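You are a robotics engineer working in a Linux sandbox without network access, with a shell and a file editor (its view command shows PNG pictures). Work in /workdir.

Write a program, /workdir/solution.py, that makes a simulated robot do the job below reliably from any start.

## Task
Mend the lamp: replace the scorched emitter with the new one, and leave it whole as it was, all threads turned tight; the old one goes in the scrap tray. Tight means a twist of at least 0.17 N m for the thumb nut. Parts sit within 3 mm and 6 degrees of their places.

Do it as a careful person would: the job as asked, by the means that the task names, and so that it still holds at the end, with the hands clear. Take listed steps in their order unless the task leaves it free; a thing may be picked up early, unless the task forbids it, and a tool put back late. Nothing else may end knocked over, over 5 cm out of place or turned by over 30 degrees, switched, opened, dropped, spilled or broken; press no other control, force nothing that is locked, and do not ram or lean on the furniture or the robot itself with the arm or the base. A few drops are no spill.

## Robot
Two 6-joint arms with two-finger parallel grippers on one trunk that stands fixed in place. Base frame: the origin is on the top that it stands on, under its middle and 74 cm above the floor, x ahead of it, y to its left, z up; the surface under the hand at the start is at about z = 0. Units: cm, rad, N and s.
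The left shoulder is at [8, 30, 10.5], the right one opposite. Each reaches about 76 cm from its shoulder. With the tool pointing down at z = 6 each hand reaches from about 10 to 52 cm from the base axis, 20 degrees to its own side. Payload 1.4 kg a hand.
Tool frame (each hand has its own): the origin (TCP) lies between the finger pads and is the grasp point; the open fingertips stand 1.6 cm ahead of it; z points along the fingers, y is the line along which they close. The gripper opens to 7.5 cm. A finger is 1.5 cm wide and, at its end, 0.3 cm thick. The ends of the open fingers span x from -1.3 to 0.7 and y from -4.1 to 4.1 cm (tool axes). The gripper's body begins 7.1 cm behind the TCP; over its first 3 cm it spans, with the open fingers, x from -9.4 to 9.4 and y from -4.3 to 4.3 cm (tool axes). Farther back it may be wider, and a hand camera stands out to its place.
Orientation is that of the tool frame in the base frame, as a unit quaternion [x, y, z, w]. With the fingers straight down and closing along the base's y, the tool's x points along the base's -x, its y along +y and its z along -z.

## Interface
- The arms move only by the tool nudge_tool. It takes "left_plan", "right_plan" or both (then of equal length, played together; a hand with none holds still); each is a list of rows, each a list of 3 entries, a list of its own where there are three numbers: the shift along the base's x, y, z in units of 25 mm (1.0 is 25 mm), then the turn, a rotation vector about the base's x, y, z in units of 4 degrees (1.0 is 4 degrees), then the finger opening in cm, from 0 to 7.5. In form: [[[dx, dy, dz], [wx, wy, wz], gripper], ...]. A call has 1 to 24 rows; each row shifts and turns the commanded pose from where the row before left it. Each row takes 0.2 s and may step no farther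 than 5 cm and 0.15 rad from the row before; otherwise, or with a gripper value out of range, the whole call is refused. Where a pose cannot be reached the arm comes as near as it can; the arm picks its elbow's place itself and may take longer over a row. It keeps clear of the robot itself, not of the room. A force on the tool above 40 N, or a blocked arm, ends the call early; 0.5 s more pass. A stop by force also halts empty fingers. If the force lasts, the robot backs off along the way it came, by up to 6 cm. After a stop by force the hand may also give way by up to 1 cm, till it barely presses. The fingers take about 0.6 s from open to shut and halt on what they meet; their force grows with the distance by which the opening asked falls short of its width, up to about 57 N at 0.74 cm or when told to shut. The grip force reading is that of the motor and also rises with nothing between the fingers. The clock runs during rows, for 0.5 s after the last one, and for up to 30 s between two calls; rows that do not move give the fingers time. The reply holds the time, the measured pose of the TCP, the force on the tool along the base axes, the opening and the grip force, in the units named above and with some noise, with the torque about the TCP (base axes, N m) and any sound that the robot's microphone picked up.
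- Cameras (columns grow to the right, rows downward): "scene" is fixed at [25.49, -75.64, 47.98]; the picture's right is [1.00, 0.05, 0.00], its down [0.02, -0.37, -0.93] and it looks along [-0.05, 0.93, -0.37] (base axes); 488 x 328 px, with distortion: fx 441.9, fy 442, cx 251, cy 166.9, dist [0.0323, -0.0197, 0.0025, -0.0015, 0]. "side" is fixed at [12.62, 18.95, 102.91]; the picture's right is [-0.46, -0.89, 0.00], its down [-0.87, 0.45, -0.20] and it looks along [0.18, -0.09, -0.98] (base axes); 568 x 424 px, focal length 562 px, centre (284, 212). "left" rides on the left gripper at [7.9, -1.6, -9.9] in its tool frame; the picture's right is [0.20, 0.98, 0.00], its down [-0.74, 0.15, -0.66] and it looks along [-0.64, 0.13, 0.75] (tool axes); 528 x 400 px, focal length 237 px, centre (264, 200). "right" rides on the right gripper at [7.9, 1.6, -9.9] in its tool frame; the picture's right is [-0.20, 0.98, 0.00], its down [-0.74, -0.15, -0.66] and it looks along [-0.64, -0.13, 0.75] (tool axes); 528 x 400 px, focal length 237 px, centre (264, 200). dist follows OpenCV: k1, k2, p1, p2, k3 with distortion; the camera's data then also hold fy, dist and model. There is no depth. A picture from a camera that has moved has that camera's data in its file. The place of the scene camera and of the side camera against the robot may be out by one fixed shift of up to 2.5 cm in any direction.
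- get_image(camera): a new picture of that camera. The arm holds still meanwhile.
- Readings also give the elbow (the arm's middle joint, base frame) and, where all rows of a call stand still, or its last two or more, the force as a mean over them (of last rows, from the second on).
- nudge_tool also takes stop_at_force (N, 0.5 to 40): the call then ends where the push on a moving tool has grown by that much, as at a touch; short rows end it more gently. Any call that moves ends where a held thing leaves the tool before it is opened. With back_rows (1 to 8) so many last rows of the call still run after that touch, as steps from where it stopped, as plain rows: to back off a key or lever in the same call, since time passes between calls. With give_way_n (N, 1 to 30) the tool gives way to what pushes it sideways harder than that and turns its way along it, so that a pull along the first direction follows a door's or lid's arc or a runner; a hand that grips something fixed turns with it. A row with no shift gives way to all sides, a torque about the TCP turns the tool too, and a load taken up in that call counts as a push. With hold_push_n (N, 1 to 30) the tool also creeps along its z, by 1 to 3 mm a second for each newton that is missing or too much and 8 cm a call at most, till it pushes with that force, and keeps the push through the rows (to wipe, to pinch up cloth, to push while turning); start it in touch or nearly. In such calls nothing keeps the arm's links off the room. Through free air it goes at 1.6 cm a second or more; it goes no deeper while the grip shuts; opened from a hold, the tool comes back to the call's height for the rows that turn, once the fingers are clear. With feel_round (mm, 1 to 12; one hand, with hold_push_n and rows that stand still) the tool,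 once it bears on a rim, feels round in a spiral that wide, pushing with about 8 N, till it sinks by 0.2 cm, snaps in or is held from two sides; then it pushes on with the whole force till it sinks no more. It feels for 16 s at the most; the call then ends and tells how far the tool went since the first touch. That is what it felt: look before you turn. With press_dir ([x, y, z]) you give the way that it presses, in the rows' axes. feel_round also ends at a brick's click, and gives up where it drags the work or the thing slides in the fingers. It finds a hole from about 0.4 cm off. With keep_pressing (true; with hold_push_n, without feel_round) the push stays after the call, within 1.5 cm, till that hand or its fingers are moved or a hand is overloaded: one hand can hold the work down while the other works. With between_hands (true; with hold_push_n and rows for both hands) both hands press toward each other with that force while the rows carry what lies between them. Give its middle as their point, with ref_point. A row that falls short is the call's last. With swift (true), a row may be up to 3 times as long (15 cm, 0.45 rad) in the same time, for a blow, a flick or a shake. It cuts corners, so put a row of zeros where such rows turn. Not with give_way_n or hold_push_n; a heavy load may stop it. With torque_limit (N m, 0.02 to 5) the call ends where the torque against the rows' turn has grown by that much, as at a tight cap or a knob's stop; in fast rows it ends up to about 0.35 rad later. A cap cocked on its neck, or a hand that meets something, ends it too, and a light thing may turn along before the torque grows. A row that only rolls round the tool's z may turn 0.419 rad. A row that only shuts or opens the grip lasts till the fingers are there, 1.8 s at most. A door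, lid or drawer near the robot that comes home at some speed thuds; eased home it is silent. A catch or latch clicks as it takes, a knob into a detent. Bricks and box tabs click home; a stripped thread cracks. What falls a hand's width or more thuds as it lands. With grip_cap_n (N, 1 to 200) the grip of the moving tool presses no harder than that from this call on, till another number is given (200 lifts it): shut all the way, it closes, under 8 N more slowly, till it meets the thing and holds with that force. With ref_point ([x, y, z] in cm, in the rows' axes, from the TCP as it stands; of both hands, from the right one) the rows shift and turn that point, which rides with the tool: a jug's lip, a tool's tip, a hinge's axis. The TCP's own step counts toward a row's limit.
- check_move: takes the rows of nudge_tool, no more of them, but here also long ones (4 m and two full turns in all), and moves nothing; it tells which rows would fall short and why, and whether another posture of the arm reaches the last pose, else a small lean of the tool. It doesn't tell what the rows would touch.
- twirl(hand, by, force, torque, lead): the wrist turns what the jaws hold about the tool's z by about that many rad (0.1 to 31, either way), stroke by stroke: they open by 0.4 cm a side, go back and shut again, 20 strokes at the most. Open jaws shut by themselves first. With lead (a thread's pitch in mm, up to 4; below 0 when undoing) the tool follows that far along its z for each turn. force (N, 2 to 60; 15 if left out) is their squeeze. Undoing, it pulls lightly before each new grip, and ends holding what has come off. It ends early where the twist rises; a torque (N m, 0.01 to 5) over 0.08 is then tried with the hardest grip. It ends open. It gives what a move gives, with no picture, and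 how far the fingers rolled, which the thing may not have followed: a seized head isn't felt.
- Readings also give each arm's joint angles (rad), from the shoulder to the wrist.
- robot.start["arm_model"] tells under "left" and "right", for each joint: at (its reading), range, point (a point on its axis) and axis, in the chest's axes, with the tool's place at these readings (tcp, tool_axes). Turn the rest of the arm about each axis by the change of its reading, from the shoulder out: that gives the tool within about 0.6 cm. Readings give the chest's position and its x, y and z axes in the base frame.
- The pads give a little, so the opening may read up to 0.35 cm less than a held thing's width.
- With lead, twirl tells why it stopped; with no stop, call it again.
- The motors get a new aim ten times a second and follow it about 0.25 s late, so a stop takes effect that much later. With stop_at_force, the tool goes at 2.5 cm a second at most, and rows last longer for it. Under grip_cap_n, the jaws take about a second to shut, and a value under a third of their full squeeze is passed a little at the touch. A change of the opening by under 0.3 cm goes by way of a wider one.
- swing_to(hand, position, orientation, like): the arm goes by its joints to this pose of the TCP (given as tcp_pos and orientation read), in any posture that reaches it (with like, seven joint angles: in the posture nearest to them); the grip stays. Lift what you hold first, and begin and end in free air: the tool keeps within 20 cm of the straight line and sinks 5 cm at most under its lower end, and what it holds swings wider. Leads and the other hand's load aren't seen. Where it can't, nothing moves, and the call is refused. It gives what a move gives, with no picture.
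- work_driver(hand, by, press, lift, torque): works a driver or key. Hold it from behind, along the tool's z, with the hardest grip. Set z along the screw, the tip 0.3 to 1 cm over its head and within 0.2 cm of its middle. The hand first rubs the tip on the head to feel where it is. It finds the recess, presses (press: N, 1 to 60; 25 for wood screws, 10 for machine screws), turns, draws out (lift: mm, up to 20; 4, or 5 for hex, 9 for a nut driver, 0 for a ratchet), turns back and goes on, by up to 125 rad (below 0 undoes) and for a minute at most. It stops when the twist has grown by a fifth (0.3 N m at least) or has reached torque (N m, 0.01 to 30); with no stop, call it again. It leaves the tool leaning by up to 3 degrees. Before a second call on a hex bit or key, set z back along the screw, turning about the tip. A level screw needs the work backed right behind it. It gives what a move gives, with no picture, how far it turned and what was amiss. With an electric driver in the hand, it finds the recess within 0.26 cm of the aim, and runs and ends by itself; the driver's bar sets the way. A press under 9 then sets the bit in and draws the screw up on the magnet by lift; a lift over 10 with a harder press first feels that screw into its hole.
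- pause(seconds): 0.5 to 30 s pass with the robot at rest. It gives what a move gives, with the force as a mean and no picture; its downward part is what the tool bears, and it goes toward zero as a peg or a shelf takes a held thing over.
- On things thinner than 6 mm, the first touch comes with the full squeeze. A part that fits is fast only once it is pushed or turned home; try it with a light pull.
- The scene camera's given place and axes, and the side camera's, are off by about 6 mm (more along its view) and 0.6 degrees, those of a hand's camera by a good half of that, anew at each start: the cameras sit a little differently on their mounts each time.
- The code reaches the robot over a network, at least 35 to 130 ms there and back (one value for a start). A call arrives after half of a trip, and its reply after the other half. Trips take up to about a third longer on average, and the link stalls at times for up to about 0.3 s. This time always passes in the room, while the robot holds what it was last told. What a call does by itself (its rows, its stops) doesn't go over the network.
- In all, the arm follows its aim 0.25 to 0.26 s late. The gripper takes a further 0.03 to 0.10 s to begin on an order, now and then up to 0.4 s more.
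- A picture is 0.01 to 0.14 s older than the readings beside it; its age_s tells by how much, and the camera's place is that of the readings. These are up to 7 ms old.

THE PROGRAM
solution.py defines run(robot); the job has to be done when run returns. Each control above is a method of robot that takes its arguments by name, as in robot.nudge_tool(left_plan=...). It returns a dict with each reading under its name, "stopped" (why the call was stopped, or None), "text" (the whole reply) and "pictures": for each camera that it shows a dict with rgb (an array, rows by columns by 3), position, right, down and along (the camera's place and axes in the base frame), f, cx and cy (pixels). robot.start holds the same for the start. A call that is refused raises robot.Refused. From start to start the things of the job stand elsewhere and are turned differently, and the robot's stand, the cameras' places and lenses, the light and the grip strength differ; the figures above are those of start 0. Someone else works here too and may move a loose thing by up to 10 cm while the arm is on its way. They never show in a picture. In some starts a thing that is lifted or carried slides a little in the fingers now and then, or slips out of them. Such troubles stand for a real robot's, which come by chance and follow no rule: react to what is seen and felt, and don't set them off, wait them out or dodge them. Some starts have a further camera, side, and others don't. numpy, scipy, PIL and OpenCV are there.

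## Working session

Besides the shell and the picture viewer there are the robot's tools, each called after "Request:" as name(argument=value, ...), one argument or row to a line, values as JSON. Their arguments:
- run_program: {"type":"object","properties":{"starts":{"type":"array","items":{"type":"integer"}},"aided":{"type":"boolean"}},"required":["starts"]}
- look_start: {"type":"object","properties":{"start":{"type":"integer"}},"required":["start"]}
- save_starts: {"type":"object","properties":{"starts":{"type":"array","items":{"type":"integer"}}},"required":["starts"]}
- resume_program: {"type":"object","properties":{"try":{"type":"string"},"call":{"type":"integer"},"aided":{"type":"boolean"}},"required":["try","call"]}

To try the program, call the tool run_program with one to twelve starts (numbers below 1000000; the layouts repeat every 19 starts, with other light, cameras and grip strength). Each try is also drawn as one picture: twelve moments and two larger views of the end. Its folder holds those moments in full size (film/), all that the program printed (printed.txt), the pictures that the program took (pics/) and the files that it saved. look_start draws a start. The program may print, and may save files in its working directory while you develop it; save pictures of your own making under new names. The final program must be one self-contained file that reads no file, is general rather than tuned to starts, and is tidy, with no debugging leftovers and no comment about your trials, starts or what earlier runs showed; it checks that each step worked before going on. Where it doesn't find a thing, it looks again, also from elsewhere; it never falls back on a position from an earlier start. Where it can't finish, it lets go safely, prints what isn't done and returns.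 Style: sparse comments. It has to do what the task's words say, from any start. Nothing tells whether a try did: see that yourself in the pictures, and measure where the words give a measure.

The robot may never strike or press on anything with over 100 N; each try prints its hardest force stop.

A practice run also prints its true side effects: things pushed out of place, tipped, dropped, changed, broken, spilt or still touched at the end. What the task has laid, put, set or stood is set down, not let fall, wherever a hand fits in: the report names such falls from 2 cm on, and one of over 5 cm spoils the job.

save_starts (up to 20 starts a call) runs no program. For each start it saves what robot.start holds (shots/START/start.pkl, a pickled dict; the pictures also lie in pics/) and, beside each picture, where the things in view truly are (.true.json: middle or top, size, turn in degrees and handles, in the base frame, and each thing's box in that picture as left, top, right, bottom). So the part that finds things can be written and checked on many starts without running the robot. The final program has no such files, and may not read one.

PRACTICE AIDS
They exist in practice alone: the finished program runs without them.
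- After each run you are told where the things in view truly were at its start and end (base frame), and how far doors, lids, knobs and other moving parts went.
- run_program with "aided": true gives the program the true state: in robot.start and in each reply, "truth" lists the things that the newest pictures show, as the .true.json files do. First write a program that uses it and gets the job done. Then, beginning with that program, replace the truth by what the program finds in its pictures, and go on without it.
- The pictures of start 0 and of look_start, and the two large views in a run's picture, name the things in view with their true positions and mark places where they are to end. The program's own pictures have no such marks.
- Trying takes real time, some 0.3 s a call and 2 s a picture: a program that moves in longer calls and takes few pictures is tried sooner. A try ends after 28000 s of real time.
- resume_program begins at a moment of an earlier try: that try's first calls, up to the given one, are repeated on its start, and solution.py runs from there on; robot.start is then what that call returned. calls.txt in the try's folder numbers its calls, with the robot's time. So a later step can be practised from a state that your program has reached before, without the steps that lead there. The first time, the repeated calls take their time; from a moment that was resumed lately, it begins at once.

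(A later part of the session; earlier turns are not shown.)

```bash
cd /workdir && cat src/c_models.py src/c_view.py && cat dev.py && cat y46.py | head -40
```

```text
# ---------------------------------------------------------------- shapes of the gripper

FINGER_FRONT = ((0.63, 0.281, 1.45), (0.64, 0.752, -1.2), (0.665, 0.929, -1.7), (0.665, 1.603, -3.3), (0.673, 2.225, -4.8))
FINGER_BACK = ((-0.764, 0.017, 1.202), (-1.864, 0.026, -0.023), (-3.464, 0.135, -1.823), (-5.064, 0.239, -3.61))
# Cuts through a finger: z, x from, x to, y from, y to.
FINGER_CUTS = ((1.6, -0.45, 0.62, 0.0, 0.27), (-1.3, -3.0, 0.68, 0.08, 0.78), (-4.0, -5.5, 0.75, 0.2, 1.9),
               (-5.2, -10.0, 0.8, 0.25, 2.4), (-7.1, -10.0, 0.85, 0.3, 2.7))
TIP = 1.6


def finger_edges(gap, side):
    model = Model()
    for s in (-1, 1):
        def at(x, y, z):
            return x, s * (y + gap / 2), z
        for a, b, n in zip(FINGER_FRONT, FINGER_FRONT[1:], (20, 4, 14, 14)):
            model.line(at(*a), at(*b), n)
        if gap / 2 + 1.65 * s * side > 1:
            for a, b in zip(FINGER_BACK, FINGER_BACK[1:]):
                model.line(at(*a), at(*b), 10)
        model.line(at(0.56, 0.08, 1.57), at(0.56, 0.2, 1.57), 3, 3.0)
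        model.line(at(0.56, -0.022, 1.0), at(0.87, 0.277, -5.6), 20, 0.3)
    model.line((0.612, side * (gap / 2 - 3.1), -6.382), (0.612, side * (gap / 2 - 1.8), -6.382), 12)
    return model.line((0.649, -side * (gap / 2 + 0.8), -6.19), (0.649, -side * (gap / 2 + 2.3), -6.19), 12)


def finger_hulls(gap):
    cuts = [corners((x0, y0 + gap / 2, z), (x1, y1 + gap / 2, z))[::2] for z, x0, x1, y0, y1 in FINGER_CUTS]
    return [np.vstack(pair) * (1, s, 1) for s in (-1, 1) for pair in zip(cuts, cuts[1:])]


PALM, WRIST = corners((-10, -4.4, -11), (0.9, 4.4, -6.3)), corners((-13, -3.5, -19), (9.6, 3.5, -9.8))
FINGER_SKIN = np.vstack([np.vstack([hull, Solid(hull).skin(0.7 - 0.15 * hull[0, 2])]) for hull in finger_hulls(0.01)])
MOTOR_SWEEP = [(*((-4.4, 0) - 9.5 * toward(angle)), -13.5) for angle in np.linspace(-2.2, 2.2, 13)]
HAND_SKIN = np.vstack([PALM, WRIST, MOTOR_SWEEP, Solid(PALM).skin(1.8), Solid(WRIST).skin(2.4)])


def gripper_points(gap):
    return np.vstack([FINGER_SKIN + gap / 2 * np.sign(FINGER_SKIN) * Y, HAND_SKIN])


def find_mount(shots, told, side):
    """The tool's pose in the hand camera's frame, from the fingers' outlines at known openings."""
    sights = [(picture, finger_edges(gap, side), ()) for picture, gap in shots]
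    tries = told @ np.array([pose(d) for d in itertools.product(np.arange(-1.2, 1.21, 0.15), repeat=3)])
    scores = np.concatenate([sum(picture.scores(model.edges[::2], some) for picture, model, _ in sights)
                             for some in np.array_split(tries, 10)])
    about_lens = np.eye(6)
    about_lens[:3, 3:] = -np.cross(inv(told)[:3, 3], np.eye(3)).T
    stiffness = about_lens.T @ springs(0.1, 0.002) @ about_lens
    return max((refine(sights, tries[i], told, stiffness) for i in np.argsort(-scores)[:3]), key=lambda fit: fit.support)


# ---------------------------------------------------------------- shapes of the lamp

STUD_Y, STUD_TOP, PIN_TOP = 3.4, 7.9, 5.6
SINK_TOP, FRAME_FOOT, NUT_FOOT = 5.0, 6.2, 7.2
LABEL = corners((-2.85, -3.2, 4.0), (-2.8, 3.2, 5.0))


def body_model():
    model = Model().rectangle(3.97, 7.47, 0.75, 24, 36).block(3.97, 7.47, 0, 0.75)
    for x, y in itertools.product((-3.01, 3.01), (-6.61, 6.61)):
        model.circle(x, y, 1.04, 0.437, 10).circle(x, y, 1.04, 0.145, 6)
    model.rectangle(2.8, 4.79, 4.99, 16, 24).uprights(2.8, 4.79, 0.75, 4.99, 8).block(2.8, 4.79, 0.75, 4.99)
    for s in (-1, 1):
        model.line((-2.8, s * 4.79, 0.75), (2.8, s * 4.79, 0.75), 16).line((-2.83, s * 3.11, 4.06), (-2.83, s * 3.11, 4.96), 3)
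        model.rod((0, s * STUD_Y, SINK_TOP), (0, s * STUD_Y, 7.75), 0.294, 12).circle(0, s * STUD_Y, 7.88, 0.211, 12)
    return model.line((-2.83, -3.11, 4.06), (-2.83, 3.11, 4.06), 14).rod((0, -4.79, 2.5), (0, -6.5, 2.5), 0.58, 6)


def emitter_model():
    model = Model().rectangle(1.8, 2.0, 1.2, 14, 14).rectangle(1.8, 2.0, 0.01, 14, 14).block(1.8, 2.0, 0.01, 1.2)
    model.uprights(1.8, 2.0, 0, 1.2, 4).rectangle(1.212, 1.212, 1.247, 10, 10)
    for x, y in itertools.product(0.562 * np.arange(-1.5, 2), repeat=2):
        model.circle(x, y, 1.25, 0.209, 8, 0.3)
    for s, z in itertools.product((-1, 1), (0.01, 1.2)):
        model.circle(-s * 1.305, s * 1.5, z, 0.242, 14)
    return model.plain(*[np.linspace(-1, 1, 9)] * 2, 0)


def frame_model():
    model = Model().rectangle(2.19, 4.595, 1.0, 16, 30).rectangle(2.19, 4.595, 0.02, 16, 30).block(2.19, 4.595, 0.02, 1.0)
    for z in (0.02, 1.0):
        model.circle(0, 0, z, 1.54, 36).circle(0, STUD_Y, z, 0.385, 14).circle(0, -STUD_Y, z, 0.385, 14)
        model.plain((-1.6, -1, 1, 1.6), np.linspace(-4, 4, 17), z, lambda x, y: abs(y) > 1.8)
    return model.uprights(2.19, 4.595, 0, 1.0, 3)


def nut_model():
    model = Model().circle(0, 0, 1.507, 1.164, 36).circle(0, 0, 0.486, 1.234, 36).circle(0, 0, 1.5, 0.313, 16)
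    model.circle(0, 0, 0.42, 0.7, 24).circle(0, 0, 0.03, 0.68, 24).circle(0, 0, 0.03, 0.33, 16)
    model.plain(*[np.linspace(-0.9, 0.9, 19)] * 2, 1.5, lambda x, y: 0.5 < np.hypot(x, y) < 0.9)
    return model.rod((0, 0, 0.03), (0, 0, 0.49), 0.68, 2).rod((0, 0, 0.49), (0, 0, 1.45), 1.23, 4)


def tray_model():
    model = Model().rectangle(4.95, 6.47, 2.86, 24, 30).rectangle(4.81, 6.23, 0.0, 24, 30).block(4.8, 6.22, 0, 0.4)
    for axis, s in itertools.product((0, 1), (-1, 1)):
        wall = np.vstack([corners((-4.81, -6.23, 0), (4.81, 6.23, 0)), corners((-4.95, -6.47, 2.86), (4.95, 6.47, 2.86))])
        wall[wall[:, axis] * s < 0, axis] = s * (4.6, 6.1)[axis]
        model.solids.append(Solid(wall))
    return model


def on_chip(x, y, z):
    return (z > 1.19) & (abs(x) < 1.21) & (abs(y) < 1.21)


BODY = body_model().painted(lambda x, y, z: OPAQUE)
NEW_EMITTER = emitter_model().painted(lambda x, y, z: np.where(on_chip(x, y, z), PALE, WARM))
OLD_EMITTER = emitter_model().painted(lambda x, y, z: np.where(on_chip(x, y, z), DARK, WARM))
EMITTERS = NEW_EMITTER, OLD_EMITTER
FRAME = frame_model().painted(lambda x, y, z: np.where(np.hypot(x, y) < 1.6, CLEAR, GREY))
NUT = nut_model().painted(lambda x, y, z: np.where(np.hypot(x, y) < 0.35, CLEAR, WARM))
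TRAY = tray_model().painted(lambda x, y, z: RED)
LAMP = BODY.plus(FRAME, flat(0, 0, FRAME_FOOT)).plus(NUT, flat(0, STUD_Y, NUT_FOOT)).plus(NUT, flat(0, -STUD_Y, NUT_FOOT))


# ---------------------------------------------------------------- finding things in a hand camera's picture

def colour_masks(rgb, fingers):
    """The camera's colour cast is taken out roughly by the grey fingers, then by the teal table."""
    r, g, b = np.log(cv2.GaussianBlur(rgb, (0, 0), 1.0) + 6).transpose(2, 0, 1)
    u, v, light = r - g, b - g, np.exp(g)
    u, v = u - np.median(u[fingers]) - 0.07, v - np.median(v[fingers]) - 0.04
    teal = (u < -0.22) & (abs(v) < 0.25) & (light > 45)
    if teal.mean() > 0.05:
        u, v = u - np.median(u[teal]) - 0.44, v - np.median(v[teal])
    table = (u < -0.22) & (abs(v) < 0.17) & (light > 40)
    red = (u > 0.45) & (v > -0.35 * u)
    # Brass that mirrors the table looks green.
    warm = ((u - v > 0.3) & (v < -0.15) | (v < -0.28)) & ~red
    grey = ~table & ~red & ~warm & (light > 45)
    warm |= (light > 150) & (cv2.morphologyEx(warm.astype(np.uint8), cv2.MORPH_CLOSE, disc(7)) > 0)
    return np.array([table, ~table, red, warm, grey, grey & (light > 60), ~table & ~red & (light < 110), light < 40])


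class View(Picture):
    """A hand camera's picture, taken at the joint readings q. world is the base's pose in the camera's frame."""

    def __init__(self, data, mount, gap, q, tool):
        super().__init__(data)
        self.shot, self.world = (data, gap, q), mount @ inv(tool)
        self.blind = self.shadow([apply(mount, hull) for hull in finger_hulls(gap) + [PALM]], 5)
        self.blind[[0, -1]] = self.blind[:, [0, -1]] = 1
        self.colours = colour_masks(self.rgb, self.blind > 0) & (self.blind == 0)
        self.moot = self.blind > 0
        for gradient in self.rough:
            gradient[self.blind > 0] = 0

    def likeness(self, model, T, others=()):
        """The share of the model's open specks that have their colour, and the share of its near side that is open."""
        specks = model.specks[~model.hides(inv(T)[:3, 3], model.specks[:, :3])]
        points = apply(T, specks[:, :3])
        keep = self.open_to_view(points, others)
        at = self.pixels(points[keep])
        matches = np.maximum(self.colours[(specks[keep, 3].astype(int),) + at], 0.4 * (self.moot | self.colours[BLACK])[at])
        return matches.sum() / max(keep.sum(), 1), keep.mean()

    def clutter(self, model, T, others=()):
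        """The share of the model's plain faces in which the picture has edges."""
        points = apply(T, model.blanks[~model.hides(inv(T)[:3, 3], model.blanks)])
        rows, keep = self.visible(model, T)
        apart = (cdist(self.project(points), self.project(apply(T, rows[keep, :3]))) > 2.5).all(axis=1)
        at = self.pixels(points[apart & self.open_to_view(points, others)])
        edges = np.hypot(norm(self.gx[at]), norm(self.gy[at])) > 0.06 * (norm(self.rgb[at]) + 30)
        return edges.sum() / (len(edges) + 5)

    def spill(self, model, T):
        """The share of a band round the model that has its colour too."""
        band = self.shadow([apply(T, model.outline)], 17) > self.shadow([apply(T, model.outline)], 7)
        return (self.colours[model.colour] & band).sum() / (band.sum() + 1)

    def rate(self, model, places, edges=True):
        ratings = []
        for part in np.array_split(places, 1 + len(places) // 800):
            rows, specks = model.shown(part)
            at = self.pixels(specks[..., :3] @ part[:, :3, :3].transpose(0, 2, 1) + part[:, None, :3, 3])
            rating = self.colours[(specks[..., 3].astype(int),) + at].mean(axis=1) + 0.6 * self.moot[at].mean(axis=1)
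            ratings.append(rating + self.scores(rows, part) if edges else rating)
        return np.concatenate(ratings)

    def climb(self, model, middles, free, count=192):
        """From many guesses at the pose of the model's middle in the base frame to its few best poses in the camera's."""
        if not len(middles):
            return []

        def placed(guesses):
            return (self.world @ guesses @ pose(-model.middle)).astype(np.float32)

        def best(guesses, ratings, n):
            # Neighbours of a better guess come later, so that several places stay in the running.
            guesses, crowd, ranks = guesses[np.argsort(-ratings)[:40 * n]], collections.Counter(), []
            for i, cell in enumerate(map(tuple, np.c_[guesses[:, :3, 3] / model.radius, guesses[:, :3, 2]].round())):
                crowd[cell] += 1
                ranks.append((i + n / 2) * crowd[cell])
            return guesses[np.argsort(ranks)[:n]]
        middles = best(middles, self.rate(model, placed(middles), edges=False), count)
        spread = np.r_[[0.25 + 0.05 * model.radius] * 3, [0.16] * 3] * free
        for _ in range(8):
            n = len(middles)
            nudges = RANDOM.normal(size=(n, 8 + 12 * count // n, 6)) * spread
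            nudges[:, 0] = 0
            turns = Rotation.from_rotvec(nudges[..., 3:].reshape(-1, 3)).as_matrix().reshape(n, -1, 3, 3)
            young = poses(middles[:, None, :3, 3] + nudges[..., :3], turns @ middles[:, None, :3, :3])
            ratings = self.rate(model, placed(young)).reshape(n, -1)
            middles = young.reshape(n, -1, 4, 4)[np.arange(n), ratings.argmax(axis=1)]
            middles, spread = best(middles, ratings.max(axis=1), max(8, int(0.6 * n))), 0.75 * spread
        return [pose(T[:3, 3], Rotation.from_matrix(T[:3, :3]).as_matrix()) for T in placed(middles)]


def lying(model, ground, ups, turns=24):
    """Poses of the model's middle for all these points of the ground, upward axes and turns."""
    guesses = []
    for up in ups:
        tipped = Rotation.align_vectors([Z, X], [up, np.roll(up, 1)])[0].as_matrix()
        turned = np.array([rot(2 * np.pi * k / turns * Z) @ tipped for k in range(turns)])
        guesses.append(poses(ground[:, None] + ((model.middle - model.outline) @ up).max() * Z, turned))
    return np.concatenate(guesses)
import glob,os
def LOG(*x):
    if VERB[0]: print(*x)
VERB=[0]
from util import *
for _f in sorted(glob.glob('/workdir/src/*.py')): exec(compile(open(_f).read(),_f,'exec'))
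def overlay(pic,items,sc=3,crop=None,pad=15,label=''):
    im=cv2.resize(np.clip(pic.rgb,0,255).astype(np.uint8)[...,::-1],None,fx=sc,fy=sc,interpolation=cv2.INTER_CUBIC);U=[]
    cols=[(0,0,255),(0,255,0),(255,0,255),(0,255,255),(255,255,0)]
    for i,(m,T,*oth) in enumerate(items):
        rows,keep=pic.visible(m,T,*oth);uv=pic.project(apply(T,rows[keep,:3]));U.append(uv)
        for u in uv: cv2.circle(im,tuple(np.round(((u+0.5)*sc-0.5)*16).astype(int)),14,cols[i%5],-1,cv2.LINE_AA,4)
    if crop is not None:
        U=np.vstack(U) if U else np.zeros((0,2))
        if len(crop)==2:
            c=(U.min(0)+U.max(0))/2 if len(U) else pic.size/2
            a=np.clip(c-np.array(crop)/2,0,pic.size-np.array(crop)).astype(int);crop=[*a,*(a+crop)]
        im=im[int(crop[1]*sc):int(crop[1]*sc)+int((crop[3]-crop[1])*sc),int(crop[0]*sc):int(crop[0]*sc)+int((crop[2]-crop[0])*sc)].copy()
    cv2.putText(im,label,(3,14),0,0.5,(0,255,255),1)
    return im
def sheet(ims,cols,name='/workdir/pics/o.png'):
    ims=list(ims)
    while len(ims)%cols: ims.append(ims[0]*0)
    cv2.imwrite(name,np.vstack([np.hstack(ims[i:i+cols]) for i in range(0,len(ims),cols)]))
def tool_of(o,h): return pose(o[h+'_tcp_pos'],Rotation.from_quat(o[h+'_orientation']).as_matrix())
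def bundle(build,par,sig,views,blurs=(2,1.5,1,1,.7,.7,.5,.5,.5)):
    """views: dicts with pic,T,prior,K,arg,others"""
    names=list(par);x=np.array([par[n] for n in names],float);x0=x.copy();S=np.diag([1/sig.get(n,sig['*'])**2 for n in names])
    for blur in blurs:
        A=S.copy();b=-S@(x-x0);keepv=[];cache={}
        for v in views:
            for pic,arg,oth in v['s']:
                if arg not in cache: cache[arg]=[build(dict(zip(names,x+d)),arg) for d in np.vstack([0*x,1e-3*np.eye(len(x))])]
            f=refine([(p,cache[a][0],o) for p,a,o in v['s']],v['T'],v['prior'],v['K'],(blur,));T=v['T']=f.T;v['fit']=f
            if f.support<v.get('min',0.1): continue
            acc=[]
            for pic,arg,oth in v['s']:
                ms=cache[arg];rows,keep=pic.visible(ms[0],T,oth);rows=rows[keep]
                if len(rows)<8: continue
                uv,n=pic.normals(rows,T);where,merit=pic.crossings(uv,n,np.ceil(2+2*blur))
                bel=merit*np.exp(-.5*(where/blur)**2);sh=bel/(bel.sum(1,keepdims=True)+.15)*rows[:,6:]/blur**2
                eye=inv(T)[:3,3]
                acc.append((sh.sum(1,keepdims=True),(sh*where).sum(1),pic.jacobian(rows,T,n),np.array([((pic.project(apply(T,m.samples(eye)[keep,:3]))-uv)*n).sum(1)/1e-3 for m in ms[1:]]).T))
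            w,r,J,G=[np.concatenate(z) for z in zip(*acc)]
            H=np.linalg.inv(J.T@(J*w)+v['K']);C=G.T@(J*w)
            A+=G.T@(G*w)-C@H@C.T;b+=G.T@r-C@H@(J.T@r-v['K']@twist_of(inv(v['prior'])@T));keepv.append((v,H@C.T))
        d=np.linalg.solve(A,b);x+=d
        for v,M in keepv: v['T']=v['T']@step(-M@d)
    sd=np.sqrt(np.diag(np.linalg.inv(A)))
    print(' '.join(f'{n}={a:.3f}({s:.3f})' for n,a,s in zip(names,x,sd)))
    return dict(zip(names,x))
def nominal(h):
    s=1 if h=='left' else -1
    return pose((7.9,-1.65*s,-10.0),Rotation.from_matrix(np.array([[.2*s,.98,0],[-.74,.152*s,-.657],[-.642,.132*s,.754]]).T).as_matrix())
if os.path.exists('/workdir/pics/o.png'): os.remove('/workdir/pics/o.png')
class Fake:
    def __init__(s,start): s.start=start
def views(run,hands=None):
    L=load(run);st=L[0][2];A={};out=[];last=st
    for i,(n,k,o) in enumerate(L):
        if n=='get_image':
            h=k['camera']
            if h not in('left','right') or (hands and h not in hands): continue
            if h not in A:
                a=A[h]=Arm(Fake(st),h);a.mount=find_mount([(Picture(st['pictures'][h]),a.gap)],a.mount,a.side).T
            a=A[h];a.read(last);out.append((i,a,lambda d=o['pictures'][h],a=a,g=a.gap,q=a.q:View(d,a.mount,g,q,a.forward(q+a.bias))))
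        elif 'left_joint angles' in o: last=o
    return out
class Replay:
    """R=Replay(dir); R.at(n) -> (bench, hand, view) as they stood when call n (a get_image) returned"""
    def __init__(s,run):
        s.L=load(glob.glob(f'/workdir/runs/{run}*')[0],pics=False);st=s.L[0][2]
        for p in st['pictures'].values(): p['rgb']=s.dec(p)
        s.bench=Bench();s.hands={};s.st=st;s.shots=[i for i,(n,k,o) in enumerate(s.L) if n=='get_image']
    def dec(s,p): return cv2.imdecode(np.frombuffer(p['rgb'],np.uint8),1)
    def at(s,n,after=False):
        _,k,o=s.L[n];name=k['camera'];b=s.bench
        if name not in s.hands:
            sf=Hand.study_fingers;Hand.study_fingers=lambda *a:0;s.hands[name]=Hand(Fake(s.st),name,b);Hand.study_fingers=sf
        h=s.hands[name];S=s.L[min(n+after,len(s.L)-1)][2]['state']
        h.read(next(x[2] for x in s.L[n::-1] if name+'_joint angles' in x[2]))
        for t,(t.pose,t.grip,t.lost) in zip(b.things,S['things']): t.mirages=[]
        h.mount,h.usual_bias,bias,held,h.opening=S['hands'][name];h.held=None if held is None else b.things[held];h.bias=bias if after else h.usual_bias
        for t,(t.mounted,t.settled) in zip(b.things,S.get('flags',[])): pass
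        for a in {'bare','seen','fenced'}&set(S): setattr(b,a,np.unpackbits(S[a])[:len(CELLS)].reshape(MAP_SHAPE).astype(bool))
        if 'fences' in S: import zlib;b.fences=np.frombuffer(zlib.decompress(S['fences']),np.uint8).reshape(MAP_SHAPE).astype(float)
        elif not b.new.pose is None: b.fences=100.*getattr(b,'fenced',0*b.bare);b.fence(h.foot,FOOT_RADIUS,FOOT_HEIGHT);b.chart();b.mark_leaflet()
        b.chart();d=dict(o['pictures'][name]);d['rgb']=s.dec(d);s.data=d
        if h.held: h.held.pose=h.tool()@inv(h.held.grip)
        return b,h,View(d,h.mount,h.gap,h.q,h.tool())
def commands(run):
    """per nudge call: (n, q before, joint commands per row (incl. SAG), q after)"""
    L=load(glob.glob(f'/workdir/runs/{run}*')[0],pics=False);st=L[0][2]
    for p in st['pictures'].values(): p['rgb']=cv2.imdecode(np.frombuffer(p['rgb'],np.uint8),1)
    name=[k['camera'] for n,k,o in L if n=='get_image'][-1];a=Arm(Fake(st),name);T=a.sent.copy();qc=a.q;out=[]
    for i,(n,k,o) in enumerate(L):
        q0=a.q
        if n=='swing_to': T=pose(k['position'],Rotation.from_quat(k['orientation']).as_matrix());a.read(o)
        if n=='nudge_tool' and name+'_plan' in k:
            C=[]
            for d,w,g in k[name+'_plan']:
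                T=pose(T[:3,3]+2.5*np.array(d),rot(np.array(w)*4*DEG)@T[:3,:3]);s=a.solve(T,qc);qc=qc if s is None else s;C.append(qc)
            a.read(o);out.append((i,q0,np.array(C),a.q))
    return a,out
def chartpic(b,sc=5):
    im=np.zeros(MAP_SHAPE+(3,),np.uint8);im[...,2]=np.clip(b.heights*10,0,255);im[b.bare]=(90,90,0);im[~b.seen]=(120,0,60)
    im[(b.distance(CELLS+.3*Z,b.known())<0).reshape(MAP_SHAPE)]=(0,255,255)
    im=cv2.resize(im[::-1,::-1],None,fx=sc,fy=sc,interpolation=0)
    for x in range(0,80,10): cv2.putText(im,str(x),(0,sc*(84-x)+4),0,.4,(255,255,255))
    for y in range(-80,90,20): cv2.putText(im,str(y),(sc*(89-y)-8,10),0,.4,(255,255,255))
    return im
from dev import *
import time
np.set_printoptions(precision=2,suppress=True,legacy='1.25');VERB[0]=1
for run,n,i in (('031_start223',330,2),('031_start222',262,4),('031_start216',315,3),('031_start220',337,5),('031_start210',85,5)):
    b,h,v=Replay(run).at(n,True);w=Worker(h);t=b.things[i];t.lost=False;t0=time.time()
    try: w.choose_grip(t)
    except Trouble as e: print(e)
    print(run,time.time()-t0)
for run,n in (('031_start220',330),('031_start215',406),('031_start215',434),('031_start215',455)):
    b,h,v=Replay(run).at(n,True);w=Worker(h);t0=time.time()
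    def tr(G,o=None): print('go',G[:3,3],round(heading_of(G),2),round(np.pi-tilt_of(G),2),(G@inv(h.held.grip))[:3,2],h.way_to(G,0) is not None,time.time()-t0);raise Trouble('')
    h.travel=tr
    try: w.set_aside()
    except Trouble as e: print(e)
```

```bash
cd /workdir && for x in "212 604" "215 495" "222 539" "223 350"; do set -- $x; echo == $1; awk -v a=$2 '$1>=a && $3!="judge"' runs/032_start$1/out.txt | cut -c1-150 | head -12; done
```

```text
== 212
604 1248 DROP window frame [22.62 -3.15  8.15]
607 1256 confirm True [22.24 -3.39  0.49] 0 2 [(0.79, 139), (0.55, 96)]
607 1256 FOUND window frame [22.24 -3.39 -0.02] 4 0
607 1256 TROUBLE the window frame cannot be gripped where it lies
611 1269 confirm True [22.09 -3.22  0.49] 0 2 [(0.6, 109), (0.55, 110)]
611 1269 FOUND window frame [22.09 -3.22 -0.02] 4 0
611 1269 TROUBLE the window frame cannot be gripped where it lies
615 1284 confirm True [22.19 -3.18  0.49] 0 2 [(0.58, 115), (0.52, 92)]
615 1284 FOUND window frame [22.19 -3.18 -0.02] 4 0
615 1284 TROUBLE the window frame cannot be gripped where it lies
615 1284 RESULT FAIL window frame 36 the window frame cannot be gripped where it lies
cpu 279.531414927
== 215
495 1027 DROP window frame [36.33 20.44 10.61]
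499 1038 confirm True [47.64 14.71  0.49] 0 2 [(0.66, 128), (0.74, 143)]
499 1038 FOUND window frame [47.64 14.71 -0.02] 5 0
499 1038 TROUBLE the window frame cannot be gripped where it lies
503 1054 confirm True [47.64 14.61  0.49] 0 2 [(0.75, 146), (0.72, 138)]
503 1054 FOUND window frame [47.64 14.61 -0.02] 5 0
503 1054 TROUBLE the window frame cannot be gripped where it lies
507 1068 confirm True [47.64 14.52  0.49] 0 2 [(0.73, 140), (0.77, 140)]
507 1068 FOUND window frame [47.64 14.52 -0.02] 5 0
507 1068 TROUBLE the window frame cannot be gripped where it lies
507 1068 RESULT FAIL window frame 41 the window frame cannot be gripped where it lies
cpu 282.170670435
== 222
539 1157 DROP window frame [36.33 20.36 10.73]
543 1168 confirm True [42.12 18.38  0.49] 0 2 [(0.76, 147), (0.68, 135)]
543 1168 FOUND window frame [42.12 18.38 -0.02] -5 0
543 1168 TROUBLE the window frame cannot be gripped where it lies
547 1182 confirm True [42.11 18.58  0.1 ] 6 2 [(0.77, 129), (0.8, 111)]
549 1188 confirm True [42.11 18.58  0.1 ] 6 3 [(0.77, 129), (0.8, 111), (0.62, 122)]
549 1188 FOUND window frame [42.16 18.61 -0.41] -5 6
549 1188 TROUBLE the window frame cannot be gripped where it lies
553 1202 confirm True [42.03 18.24  0.12] 4 2 [(0.74, 124), (0.79, 115)]
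555 1209 confirm True [42.1  18.39  0.49] 0 3 [(0.74, 124), (0.79, 115), (0.69, 136)]
555 1209 FOUND window frame [42.1  18.39 -0.02] -5 0
555 1209 TROUBLE the window frame cannot be gripped where it lies
== 223
350 712 DROP window frame [35.76 19.56 10.85]
353 720 confirm True [40.65 17.23  0.49] 0 2 [(0.76, 138), (0.8, 106)]
353 720 FOUND window frame [40.65 17.23 -0.02] 3 0
353 720 TROUBLE the window frame cannot be gripped where it lies
357 733 confirm True [40.53 17.25  0.49] 0 2 [(0.81, 114), (0.76, 132)]
357 733 FOUND window frame [40.53 17.25 -0.02] 2 0
357 733 TROUBLE the window frame cannot be gripped where it lies
361 746 confirm True [40.37 17.33  0.49] 0 2 [(0.76, 128), (0.81, 111)]
361 746 FOUND window frame [40.37 17.33 -0.02] 3 0
361 746 TROUBLE the window frame cannot be gripped where it lies
361 746 RESULT FAIL window frame 34 the window frame cannot be gripped where it lies
cpu 167.751814408
```

```bash
cd /workdir && awk '$1>=503 && $1<=560 && $3!="judge"' runs/032_start217/out.txt | cut -c1-170 | head -70; echo; awk '$1>=265 && $1<=276 && $3!="judge"' runs/032_start218/out.txt | cut -c1-170
```

```text
503 1124 TROUBLE the thumb nut was not found
503 1124 RESULT FAIL thumb nut 453 the thumb nut was not found
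504 1128 grip window frame 0.12 1.4 [34.09 19.47  8.02] -1.58 0.0
510 1134 at [-0.06  0.01 -0.06 -0.03 -0.18  0.05]
511 1136 closed 4.32 4.380000000000006
512 1138 aside window frame [20.  2.  0.]
514 1142 taken 6 121
515 1145 down 0.29 0.5
518 1148 grip scorched emitter 0.12 1.4 [34.09 19.47  6.82] -1.58 0.0
524 1156 at [ 0.09  0.03 -0.08 -0.16 -0.15  0.03]
525 1157 closed 3.56 3.6000000000000085
527 1161 SAYS ['stopped in row 7 (left hand): the held thing left the tool; the commanded pose is now the measured one']
528 1162 RESULT FAIL scorched emitter 14 the scorched emitter slipped out
529 1163 grip new emitter 0.12 1.4 [18.78 13.89  1.81] 0.38 0.0
535 1172 at [ 0.08 -0.07 -0.06 -0.15 -0.23 -0.44]
536 1173 closed 3.54 3.6000000000000165
538 1175 held [-0.01  0.01  0.28] 0.6
542 1180 DROP new emitter [25.27 14.88  7.4 ]
545 1187 confirm True [25.29 14.68  0.6 ] 0 2 [(0.8, 131), (0.7, 119)]
545 1187 FOUND new emitter [25.29 14.68 -0.01] -52 0
545 1187 grip new emitter 0.15 1.4 [25.21 14.61  1.81] -2.47 0.0
551 1200 at [-0.07  0.04  0.01  0.12  0.02  0.29]
552 1201 closed 3.56 3.6000000000000285
554 1203 held [ 0.   -0.16  0.19] 0.0
554 1203 RESULT ok new emitter 23
555 1205 SAYS ['stopped in row 8 (left hand): the held thing left the tool; the commanded pose is now the measured one']
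556 1206 RESULT FAIL new emitter 3 the new emitter slipped out
557 1208 grip window frame -0.01 1.4 [19.86  2.    1.8 ] -1.56 0.0

265 532 patch 263
265 532 RESULT ok scorched emitter 49
265 532 grip scorched emitter 0.01 1.4 [ 23.96 -24.     2.28] 1.21 0.0
271 540 at [ 0.15  0.02 -0.11  0.05 -0.34  0.81]
272 541 closed 3.56 3.600000000000005
274 545 SAYS ['stopped in row 8 (right hand): the held thing left the tool; the commanded pose is now the measured one']
275 546 RESULT FAIL scorched emitter 13 the scorched emitter slipped out
276 548 grip new emitter 0.11 1.4 [39.92 -4.35  1.81] 1.65 0.0
```

```bash
cd /workdir && awk '$1>=142 && $1<=290 && $3!="judge"' runs/032_start209/out.txt | cut -c1-150 | head -70; cat y36.py show.py
```

```text
142 324 DROP thumb nut [36.08 27.7   9.44]
145 330 confirm True [36.1  30.33  0.71] 180 2 [(0.59, 66), (0.5, 64)]
145 330 FOUND thumb nut [36.1  30.33  1.45] 23 180
145 330 grip thumb nut 2.62 1.4 [35.35 30.32  1.84] 0.01 0.84
153 343 grip thumb nut 2.62 1.4 [35.48 30.21  1.84] 0.17 0.84
157 349 grip thumb nut 2.62 1.4 [35.35 30.43  1.84] -0.16 0.84
163 363 confirm True [36.07 30.38  0.71] 180 2 [(0.55, 66), (0.56, 70)]
163 363 FOUND thumb nut [36.07 30.38  1.45] -9 180
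163 363 grip thumb nut 2.64 1.4 [35.62 30.98  1.84] -0.94 0.84
167 376 confirm False [35.97 30.32  0.71] 180 2 [(0.67, 70)]
169 383 confirm False [35.97 30.32  0.71] 180 3 [(0.67, 70)]
173 395 confirm True [35.97 30.38  0.71] 180 2 [(0.58, 65), (0.55, 69)]
173 395 FOUND thumb nut [35.97 30.38  1.45] -16 180
173 395 grip thumb nut 2.95 1.4 [36.15 31.01  1.91] 1.3 0.54
179 418 confirm False [35.87 30.3   0.71] 0 2 []
184 433 confirm False [36.01 30.21  0.71] 0 2 [(0.6, 41)]
186 439 confirm False [36.01 30.39  0.71] 180 3 [(0.57, 67)]
190 450 confirm False [35.97 30.34  0.71] 180 2 [(0.68, 82)]
192 455 confirm False [35.97 30.34  0.71] 180 3 [(0.68, 82)]
196 468 confirm False [36.03 30.54  0.71] 0 2 [(0.56, 41), (0.56, 54)]
198 473 confirm True [36.1  30.35  0.71] 180 3 [(0.59, 60), (0.62, 77)]
201 486 confirm True [36.1  30.35  0.71] 180 4 [(0.59, 59), (0.63, 78)]
201 486 FOUND thumb nut [36.1  30.35  1.45] -6 180
201 486 grip thumb nut 2.92 1.4 [36.16 30.88  1.98] -1.68 0.6
210 521 confirm False [36.06 30.13  0.71] 180 2 [(0.56, 54)]
212 526 confirm True [36.01 30.37  0.71] 180 3 [(0.56, 53), (0.55, 67)]
214 535 confirm True [36.01 30.37  0.71] 180 4 [(0.56, 55), (0.55, 68)]
214 535 FOUND thumb nut [36.01 30.37  1.45] 4 180
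214 535 grip thumb nut 2.99 1.4 [35.64 30.18  2.02] 0.47 0.48
218 547 at [ 0.38 -0.07 -0.17 -3.31  0.23 -5.43]
220 550 closed 2.22 2.4600000000000133
222 552 held [-0.54  0.    0.85] 151.5
222 552 aside thumb nut [34. 34.  0.]
224 554 taken 0 21
225 557 down 0.01 0.5
228 560 grip thumb nut 2.62 1.4 [32.91 33.93  1.84] 0.23 0.84
234 567 grip thumb nut 2.63 1.4 [33.04 34.59  1.84] -0.56 0.84
238 572 grip thumb nut 2.64 1.4 [32.98 34.71  1.84] -0.7 0.84
242 577 at [ 0.33  0.02 -0.5  -2.57 -0.35 -1.27]
246 581 grip thumb nut 2.94 1.4 [33.87 34.85  1.91] 1.21 0.54
253 597 confirm False [33.51 34.21  0.71] 180 2 [(0.58, 70)]
255 603 confirm False [33.51 34.21  0.71] 180 3 [(0.58, 70)]
259 612 confirm False [33.37 34.02  0.71] 0 2 [(0.65, 33), (0.59, 46)]
261 616 confirm False [33.37 34.02  0.71] 0 3 [(0.65, 33), (0.59, 46)]
263 623 confirm False [33.38 34.02  0.71] 0 4 [(0.65, 33), (0.59, 47), (0.62, 41)]
268 636 confirm False [33.45 34.3   0.71] 180 2 [(0.66, 79)]
270 640 confirm False [33.45 34.3   0.71] 180 3 [(0.66, 79)]
274 649 confirm False [33.63 34.27  0.71] 180 2 [(0.56, 62)]
276 654 confirm True [33.59 34.15  0.71] 180 3 [(0.56, 62), (0.57, 67)]
278 658 confirm True [33.61 34.22  0.71] 180 4 [(0.56, 61), (0.56, 68), (0.61, 73)]
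278 658 FOUND thumb nut [33.61 34.22  1.45] -126 180
278 658 grip thumb nut 2.63 1.4 [33.18 33.61  1.84] 0.95 0.84
287 682 confirm False [33.58 34.05  0.71] 180 2 [(0.56, 57)]
289 686 confirm False [33.58 34.05  0.71] 180 3 [(0.56, 57)]
# y36.py run idx from to : believed and true pose at each picture
from dev import *
import sys
R=Replay(sys.argv[1]);i=int(sys.argv[2]);last=None
name=Bench().things[i].name
for n in R.shots:
    if int(sys.argv[3])<=n<=int(sys.argv[4]):
        S=R.L[min(n+1,len(R.L)-1)][2]['state'];T,g,lost=S['things'][i];m=apply(T,Bench().things[i].model.middle) if last is None else apply(T,mid)
        if last is None: mid=Bench().things[i].model.middle
        tr=[t for t in R.L[n][2]['truth'] if t['name']==name]
        t=min(tr,key=lambda t:norm(t['centre']-m)) if tr else None
        held=any(h[3]==i for h in S['hands'].values())
        s=f"{'H' if held else 'L' if lost else ' '} {m.round(1)} {tilt_of(T)/DEG:.0f} | {t and t['centre']} {t and t['tilt']} {t and t['yaw']}"
        key=(held,lost,round(tilt_of(T)/DEG/8),str(t and np.round(t['centre'])),t and round(t['tilt']/8))
        if key!=last: print(n,s)
        last=key
from dev import *
import sys
# show.py scale cols run:call[,call..] ...
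ims=[]
for a in sys.argv[3:]:
    run,calls=a.split(':');R=Replay(run)
    for n in map(int,calls.split(',')):
        n=min(R.shots,key=lambda s:abs(s-n));b,h,v=R.at(n,True)
        ims.append(overlay(v,[(t.model,v.world@t.pose,b.others(v,t)) for t in b.things if t.pose is not None],float(sys.argv[1]),label=f'{run} {n}'))
sheet(ims,int(sys.argv[2]))
```

```bash
cd /workdir && python y36.py 032_start209 5 140 700 | head -70; awk '$1>=145 && $1<=180' runs/032_start209/out.txt | cut -c1-150 | grep -n "" | sed -n '1,60p'
```

```text
143   [36.1 30.3  0.7] 180 | [35.0, 30.6, 0.8] 180 -82.0
159 L [36.1 30.3  0.7] 180 | [35.0, 30.6, 0.8] 180 -82.0
161   [35.9 30.4  0.7] 180 | [35.0, 30.6, 0.8] 180 -82.0
165   [39.8 26.  -0.3] 164 | [35.0, 30.6, 0.8] 180 -82.0
167   [36.  30.3  0.7] 180 | [35.0, 30.6, 0.8] 180 -82.0
169 L [36.  30.3  0.7] 180 | [35.0, 30.6, 0.8] 180 -82.0
171   [35.9 30.5  0.7] 180 | [35.0, 30.6, 0.8] 180 -82.0
175 L [36.  30.4  0.7] 180 | [35.0, 30.6, 0.8] 180 -82.0
177   [35.9 30.3  0.7] 0 | [35.0, 30.6, 0.8] 180 -82.0
179 L [35.9 30.3  0.7] 0 | [35.0, 30.6, 0.8] 180 -82.0
182   [36.  30.2  0.7] 0 | [35.0, 30.6, 0.8] 180 -82.0
186 L [36.  30.4  0.7] 180 | [35.0, 30.6, 0.8] 180 -82.0
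188   [36.  30.3  0.7] 180 | [35.0, 30.6, 0.8] 180 -82.0
192 L [36.  30.3  0.7] 180 | [35.0, 30.6, 0.8] 180 -82.0
194   [36.  30.4  0.7] 180 | [35.0, 30.6, 0.8] 180 -82.0
196   [36.  30.5  0.7] 0 | [35.0, 30.6, 0.8] 180 -82.0
198   [36.1 30.4  0.7] 180 | [35.0, 30.6, 0.8] 180 -82.0
204 L [36.1 30.3  0.7] 180 | [35.0, 30.6, 0.8] 180 -82.0
208   [36.1 30.1  0.7] 180 | [35.0, 30.6, 0.8] 180 -82.0
222 H [36.  30.4  2.2] 180 | [34.8, 30.7, 2.1] 180 -82.0
224 H [34.  34.2  3.8] 180 | [32.9, 34.5, 3.8] 180 -94.0
228   [33.6 34.1  0.7] 180 | [32.5, 34.5, 0.8] 180 -94.0
249 L [33.6 34.2  0.7] 180 | [32.5, 34.5, 0.8] 180 -94.0
251   [33.5 34.2  0.7] 0 | [32.5, 34.5, 0.8] 180 -94.0
253   [33.5 34.2  0.7] 180 | [32.5, 34.5, 0.8] 180 -94.0
255 L [33.5 34.2  0.7] 180 | [32.5, 34.5, 0.8] 180 -94.0
257   [33.5 34.1  0.7] 0 | [32.5, 34.5, 0.8] 180 -94.0
263 L [33.4 34.   0.7] 0 | [32.5, 34.5, 0.8] 180 -94.0
266   [33.5 34.3  0.7] 180 | [32.5, 34.5, 0.8] 180 -94.0
270 L [33.4 34.3  0.7] 180 | [32.5, 34.5, 0.8] 180 -94.0
272   [33.6 34.3  0.7] 180 | [32.5, 34.5, 0.8] 180 -94.0
281 L [33.6 34.2  0.7] 180 | [32.5, 34.5, 0.8] 180 -94.0
285   [33.6 34.1  0.7] 180 | [32.5, 34.5, 0.8] 180 -94.0
289 L [33.6 34.   0.7] 180 | [32.5, 34.5, 0.8] 180 -94.0
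291   [33.5 34.2  0.7] 180 | [32.5, 34.5, 0.8] 180 -94.0
295 L [33.5 34.2  0.7] 180 | [32.5, 34.5, 0.8] 180 -94.0
297   [33.3 34.   0.7] 0 | [32.5, 34.5, 0.8] 180 -94.0
301 L [33.3 33.9  0.7] 0 | [32.5, 34.5, 0.8] 180 -94.0
310   [33.3 34.2  0.7] 0 | [32.5, 34.5, 0.8] 180 -94.0
314 L [33.6 34.2  0.7] 180 | [32.5, 34.5, 0.8] 180 -94.0
316   [33.4 34.2  0.7] 180 | [32.5, 34.5, 0.8] 180 -94.0
318 L [33.4 34.2  0.7] 180 | [32.5, 34.5, 0.8] 180 -94.0
320   [33.3 34.1  0.7] 180 | [32.5, 34.5, 0.8] 180 -94.0
333 L [33.4 34.2  0.7] 180 | [32.5, 34.5, 0.8] 180 -94.0
335   [33.4 34.2  0.7] 0 | [32.5, 34.5, 0.8] 180 -94.0
342 L [33.6 34.3  0.7] 180 | [32.5, 34.5, 0.8] 180 -94.0
345   [33.5 34.1  0.7] 0 | [32.5, 34.5, 0.8] 180 -94.0
351 L [33.5 34.1  0.7] 0 | [32.5, 34.5, 0.8] 180 -94.0
354   [33.5 34.3  0.7] 180 | [32.5, 34.5, 0.8] 180 -94.0
358 L [33.5 34.3  0.7] 180 | [32.5, 34.5, 0.8] 180 -94.0
360   [33.6 34.2  0.7] 180 | [32.5, 34.5, 0.8] 180 -94.0
368 L [33.6 34.2  0.7] 180 | [32.5, 34.5, 0.8] 180 -94.0
370   [33.2 34.2  0.7] 0 | [32.5, 34.5, 0.8] 180 -94.0
377 L [33.2 34.2  0.7] 0 | [32.5, 34.5, 0.8] 180 -94.0
380   [33.5 34.2  0.7] 180 | [32.5, 34.5, 0.8] 180 -94.0
382   [33.4 34.   0.7] 0 | [32.5, 34.5, 0.8] 180 -94.0
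386 L [33.4 34.   0.7] 0 | [32.5, 34.5, 0.8] 180 -94.0
389   [33.4 34.2  0.7] 180 | [32.5, 34.5, 0.8] 180 -94.0
393 L [33.4 34.3  0.7] 180 | [32.5, 34.5, 0.8] 180 -94.0
395   [33.5 34.2  0.7] 180 | [32.5, 34.5, 0.8] 180 -94.0
399 L [33.5 34.2  0.7] 180 | [32.5, 34.5, 0.8] 180 -94.0
401   [33.6 34.   0.7] 0 | [32.5, 34.5, 0.8] 180 -94.0
407 L [33.6 34.3  0.7] 180 | [32.5, 34.5, 0.8] 180 -94.0
413   [33.6 34.2  0.7] 180 | [32.5, 34.5, 0.8] 180 -94.0
422 L [33.6 34.2  0.7] 180 | [32.5, 34.5, 0.8] 180 -94.0
426   [33.6 34.   0.7] 180 | [32.5, 34.5, 0.8] 180 -94.0
435 L [33.5 34.2  0.7] 180 | [32.5, 34.5, 0.8] 180 -94.0
438   [33.5 34.2  0.7] 180 | [32.5, 34.5, 0.8] 180 -94.0
442 L [33.5 34.2  0.7] 180 | [32.5, 34.5, 0.8] 180 -94.0
444   [33.5 34.1  0.7] 0 | [32.5, 34.5, 0.8] 180 -94.0
1:145 330 judge thumb nut True 0.5 0.83 1.0 0.35 0.0 10 [36.01 30.35 -0.25] 0
2:145 330 judge thumb nut True 0.5 0.83 1.0 0.35 0.0 10 [36.01 30.35 -0.25] 0
3:145 330 judge thumb nut True 0.5 0.85 1.0 0.0 0.0 13 [36.11 30.38  1.34] 180
4:145 330 judge thumb nut True 0.5 0.85 1.0 0.0 0.0 13 [36.11 30.38  1.34] 180
5:145 330 judge thumb nut True 0.5 0.85 1.0 0.0 0.0 13 [36.11 30.38  1.34] 180
6:145 330 judge thumb nut True 0.5 0.83 1.0 0.35 0.0 10 [36.01 30.35 -0.25] 0
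7:145 330 judge thumb nut True 0.35 0.93 1.0 0.17 0.0 2 [37.01 30.65  0.74] 90
8:145 330 judge thumb nut True 0.4 0.91 1.0 0.27 0.0 5 [36.96 30.46  0.89] 90
9:145 330 judge thumb nut False 0.38 0.08 0.11 0.0 0.0 1 [31.85 16.19  1.78] 62
10:145 330 judge thumb nut False 0.36 0.13 0.36 0.0 0.0 0 [31.19 16.93  2.59] 71
11:145 330 judge thumb nut False 0.49 0.09 0.73 0.0 0.0 1 [32.86 17.07  3.31] 109
12:145 330 judge thumb nut False 0.29 0.16 0.37 0.0 0.0 -1 [31.26 16.85  2.92] 67
13:145 330 judge thumb nut False 0.47 0.14 0.1 0.0 0.0 1 [32.05 16.96  1.66] 62
14:145 330 judge thumb nut False 0.36 0.15 0.49 0.0 0.0 -1 [33.01 16.25  2.84] 111
15:145 330 judge thumb nut False 0.36 0.18 0.23 0.0 0.0 0 [31.63 16.89  2.47] 60
16:145 330 judge thumb nut True 0.59 0.82 1.0 0.0 0.0 17 [36.1  30.33  1.37] 180
17:145 330 judge thumb nut True 0.5 0.85 1.0 0.0 0.0 13 [36.12 30.38  1.33] 180
18:145 330 judge thumb nut True 0.55 0.8 1.0 0.23 0.0 13 [36.04 30.26 -0.28] 0
19:145 330 judge thumb nut True 0.49 0.82 1.0 0.34 0.0 10 [36.01 30.35 -0.25] 0
20:145 330 judge thumb nut True 0.59 0.8 1.0 0.0 0.0 17 [36.1  30.33  1.38] 180
21:145 330 judge thumb nut True 0.5 0.85 1.0 0.0 0.0 13 [36.11 30.38  1.33] 180
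22:145 330 judge thumb nut True 0.55 0.8 1.0 0.22 0.0 13 [36.04 30.26 -0.26] 0
23:145 330 judge thumb nut True 0.48 0.83 1.0 0.35 0.0 10 [36.01 30.36 -0.25] 0
24:145 330 confirm True [36.1  30.33  0.71] 180 2 [(0.59, 66), (0.5, 64)]
25:145 330 FOUND thumb nut [36.1  30.33  1.45] 23 180
26:145 330 grip thumb nut 2.62 1.4 [35.35 30.32  1.84] 0.01 0.84
27:147 338 judge thumb nut True 0.44 0.79 1.0 0.0 0.0 7 [36.18 30.25  1.51] 180
28:147 338 judge thumb nut True 0.4 0.84 1.0 0.73 0.01 5 [35.96 30.23 -0.41] 0
29:149 340 judge thumb nut True 0.4 0.83 1.0 0.0 0.0 5 [36.23 30.24  1.57] 180
30:151 342 judge thumb nut True 0.49 0.86 1.0 0.0 0.0 10 [36.19 30.21  1.51] 180
31:153 343 judge thumb nut True 0.49 0.83 1.0 0.0 0.0 10 [36.22 30.34  1.54] 180
32:153 343 grip thumb nut 2.62 1.4 [35.48 30.21  1.84] 0.17 0.84
33:155 347 judge thumb nut True 0.44 0.75 1.0 0.0 0.0 8 [36.05 30.2   1.57] 180
34:157 349 judge thumb nut True 0.47 0.76 1.0 0.0 0.0 9 [36.09 30.31  1.53] 180
35:157 349 grip thumb nut 2.62 1.4 [35.35 30.43  1.84] -0.16 0.84
36:159 352 judge thumb nut False 0.4 0.67 1.0 0.0 0.0 7 [35.75 30.4   1.62] 180
37:159 352 judge thumb nut False 0.4 0.67 1.0 0.0 0.0 7 [35.81 30.4   1.61] 180
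38:159 352 judge thumb nut True 0.41 0.71 1.0 0.0 0.0 7 [35.75 30.4   1.62] 180
39:159 352 judge thumb nut True 0.42 0.82 1.0 0.73 0.01 6 [35.73 30.4  -0.34] 0
40:159 352 judge thumb nut True 0.42 0.82 1.0 0.73 0.01 6 [35.73 30.4  -0.33] 0
41:159 352 judge thumb nut True 0.42 0.82 1.0 0.73 0.01 6 [35.7  30.4  -0.33] 0
42:159 352 judge thumb nut False 0.4 0.7 1.0 0.0 0.0 7 [35.91 30.38  1.58] 180
43:159 352 judge thumb nut False 0.43 0.17 0.9 0.0 0.0 1 [37.16 24.1   6.24] 164
44:159 352 judge thumb nut False 0.4 0.22 0.57 0.0 0.0 1 [38.05 23.47  6.21] 168
45:159 352 judge thumb nut False 0.43 0.24 0.73 0.0 0.0 1 [37.29 24.24  4.39] 5
46:159 352 judge thumb nut False 0.36 0.16 0.69 0.0 0.0 2 [38.43 23.63  6.5 ] 167
47:159 352 judge thumb nut False 0.76 0.4 0.4 0.0 0.0 5 [30.18 18.75  2.49] 90
48:159 352 judge thumb nut False 0.57 0.16 0.7 0.0 0.0 3 [38.16 23.93  4.45] 6
49:159 352 judge thumb nut False 0.77 0.4 0.34 0.0 0.0 4 [28.93 20.25  2.94] 90
50:159 352 judge thumb nut False 0.56 0.06 0.34 0.0 0.06 2 [37.38 21.62  6.75] 170
51:161 358 judge thumb nut True 0.54 0.76 1.0 0.15 0.0 13 [35.68 30.4  -0.02] 0
52:161 358 judge thumb nut True 0.54 0.76 1.0 0.15 0.0 13 [35.68 30.4  -0.02] 0
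53:161 358 judge thumb nut True 0.55 0.83 1.0 0.0 0.0 16 [35.9  30.41  1.43] 180
54:161 358 judge thumb nut True 0.55 0.83 1.0 0.0 0.0 16 [35.9  30.41  1.43] 180
55:161 358 judge thumb nut True 0.46 0.91 1.0 0.23 0.0 8 [36.78 30.73  0.87] 90
56:161 358 judge thumb nut True 0.54 0.77 1.0 0.15 0.0 13 [35.68 30.4  -0.02] 0
57:161 358 judge thumb nut True 0.46 0.93 1.0 0.12 0.0 7 [36.81 30.32  0.92] 90
58:161 358 judge thumb nut False 0.29 0.9 1.0 0.0 0.0 1 [34.79 30.63  1.1 ] 90
59:161 358 judge thumb nut False 0.47 0.12 0.66 0.0 0.0 2 [32.94 20.49  2.54] 111
60:161 358 judge thumb nut False 0.5 0.16 0.74 0.0 0.0 4 [32.8  20.57  2.87] 111
```

```bash
cd /workdir && python show.py 0.75 4 032_start209:143,145,149,153,157,159,161,167,175,179,222,228
```

```text
(no output)
```

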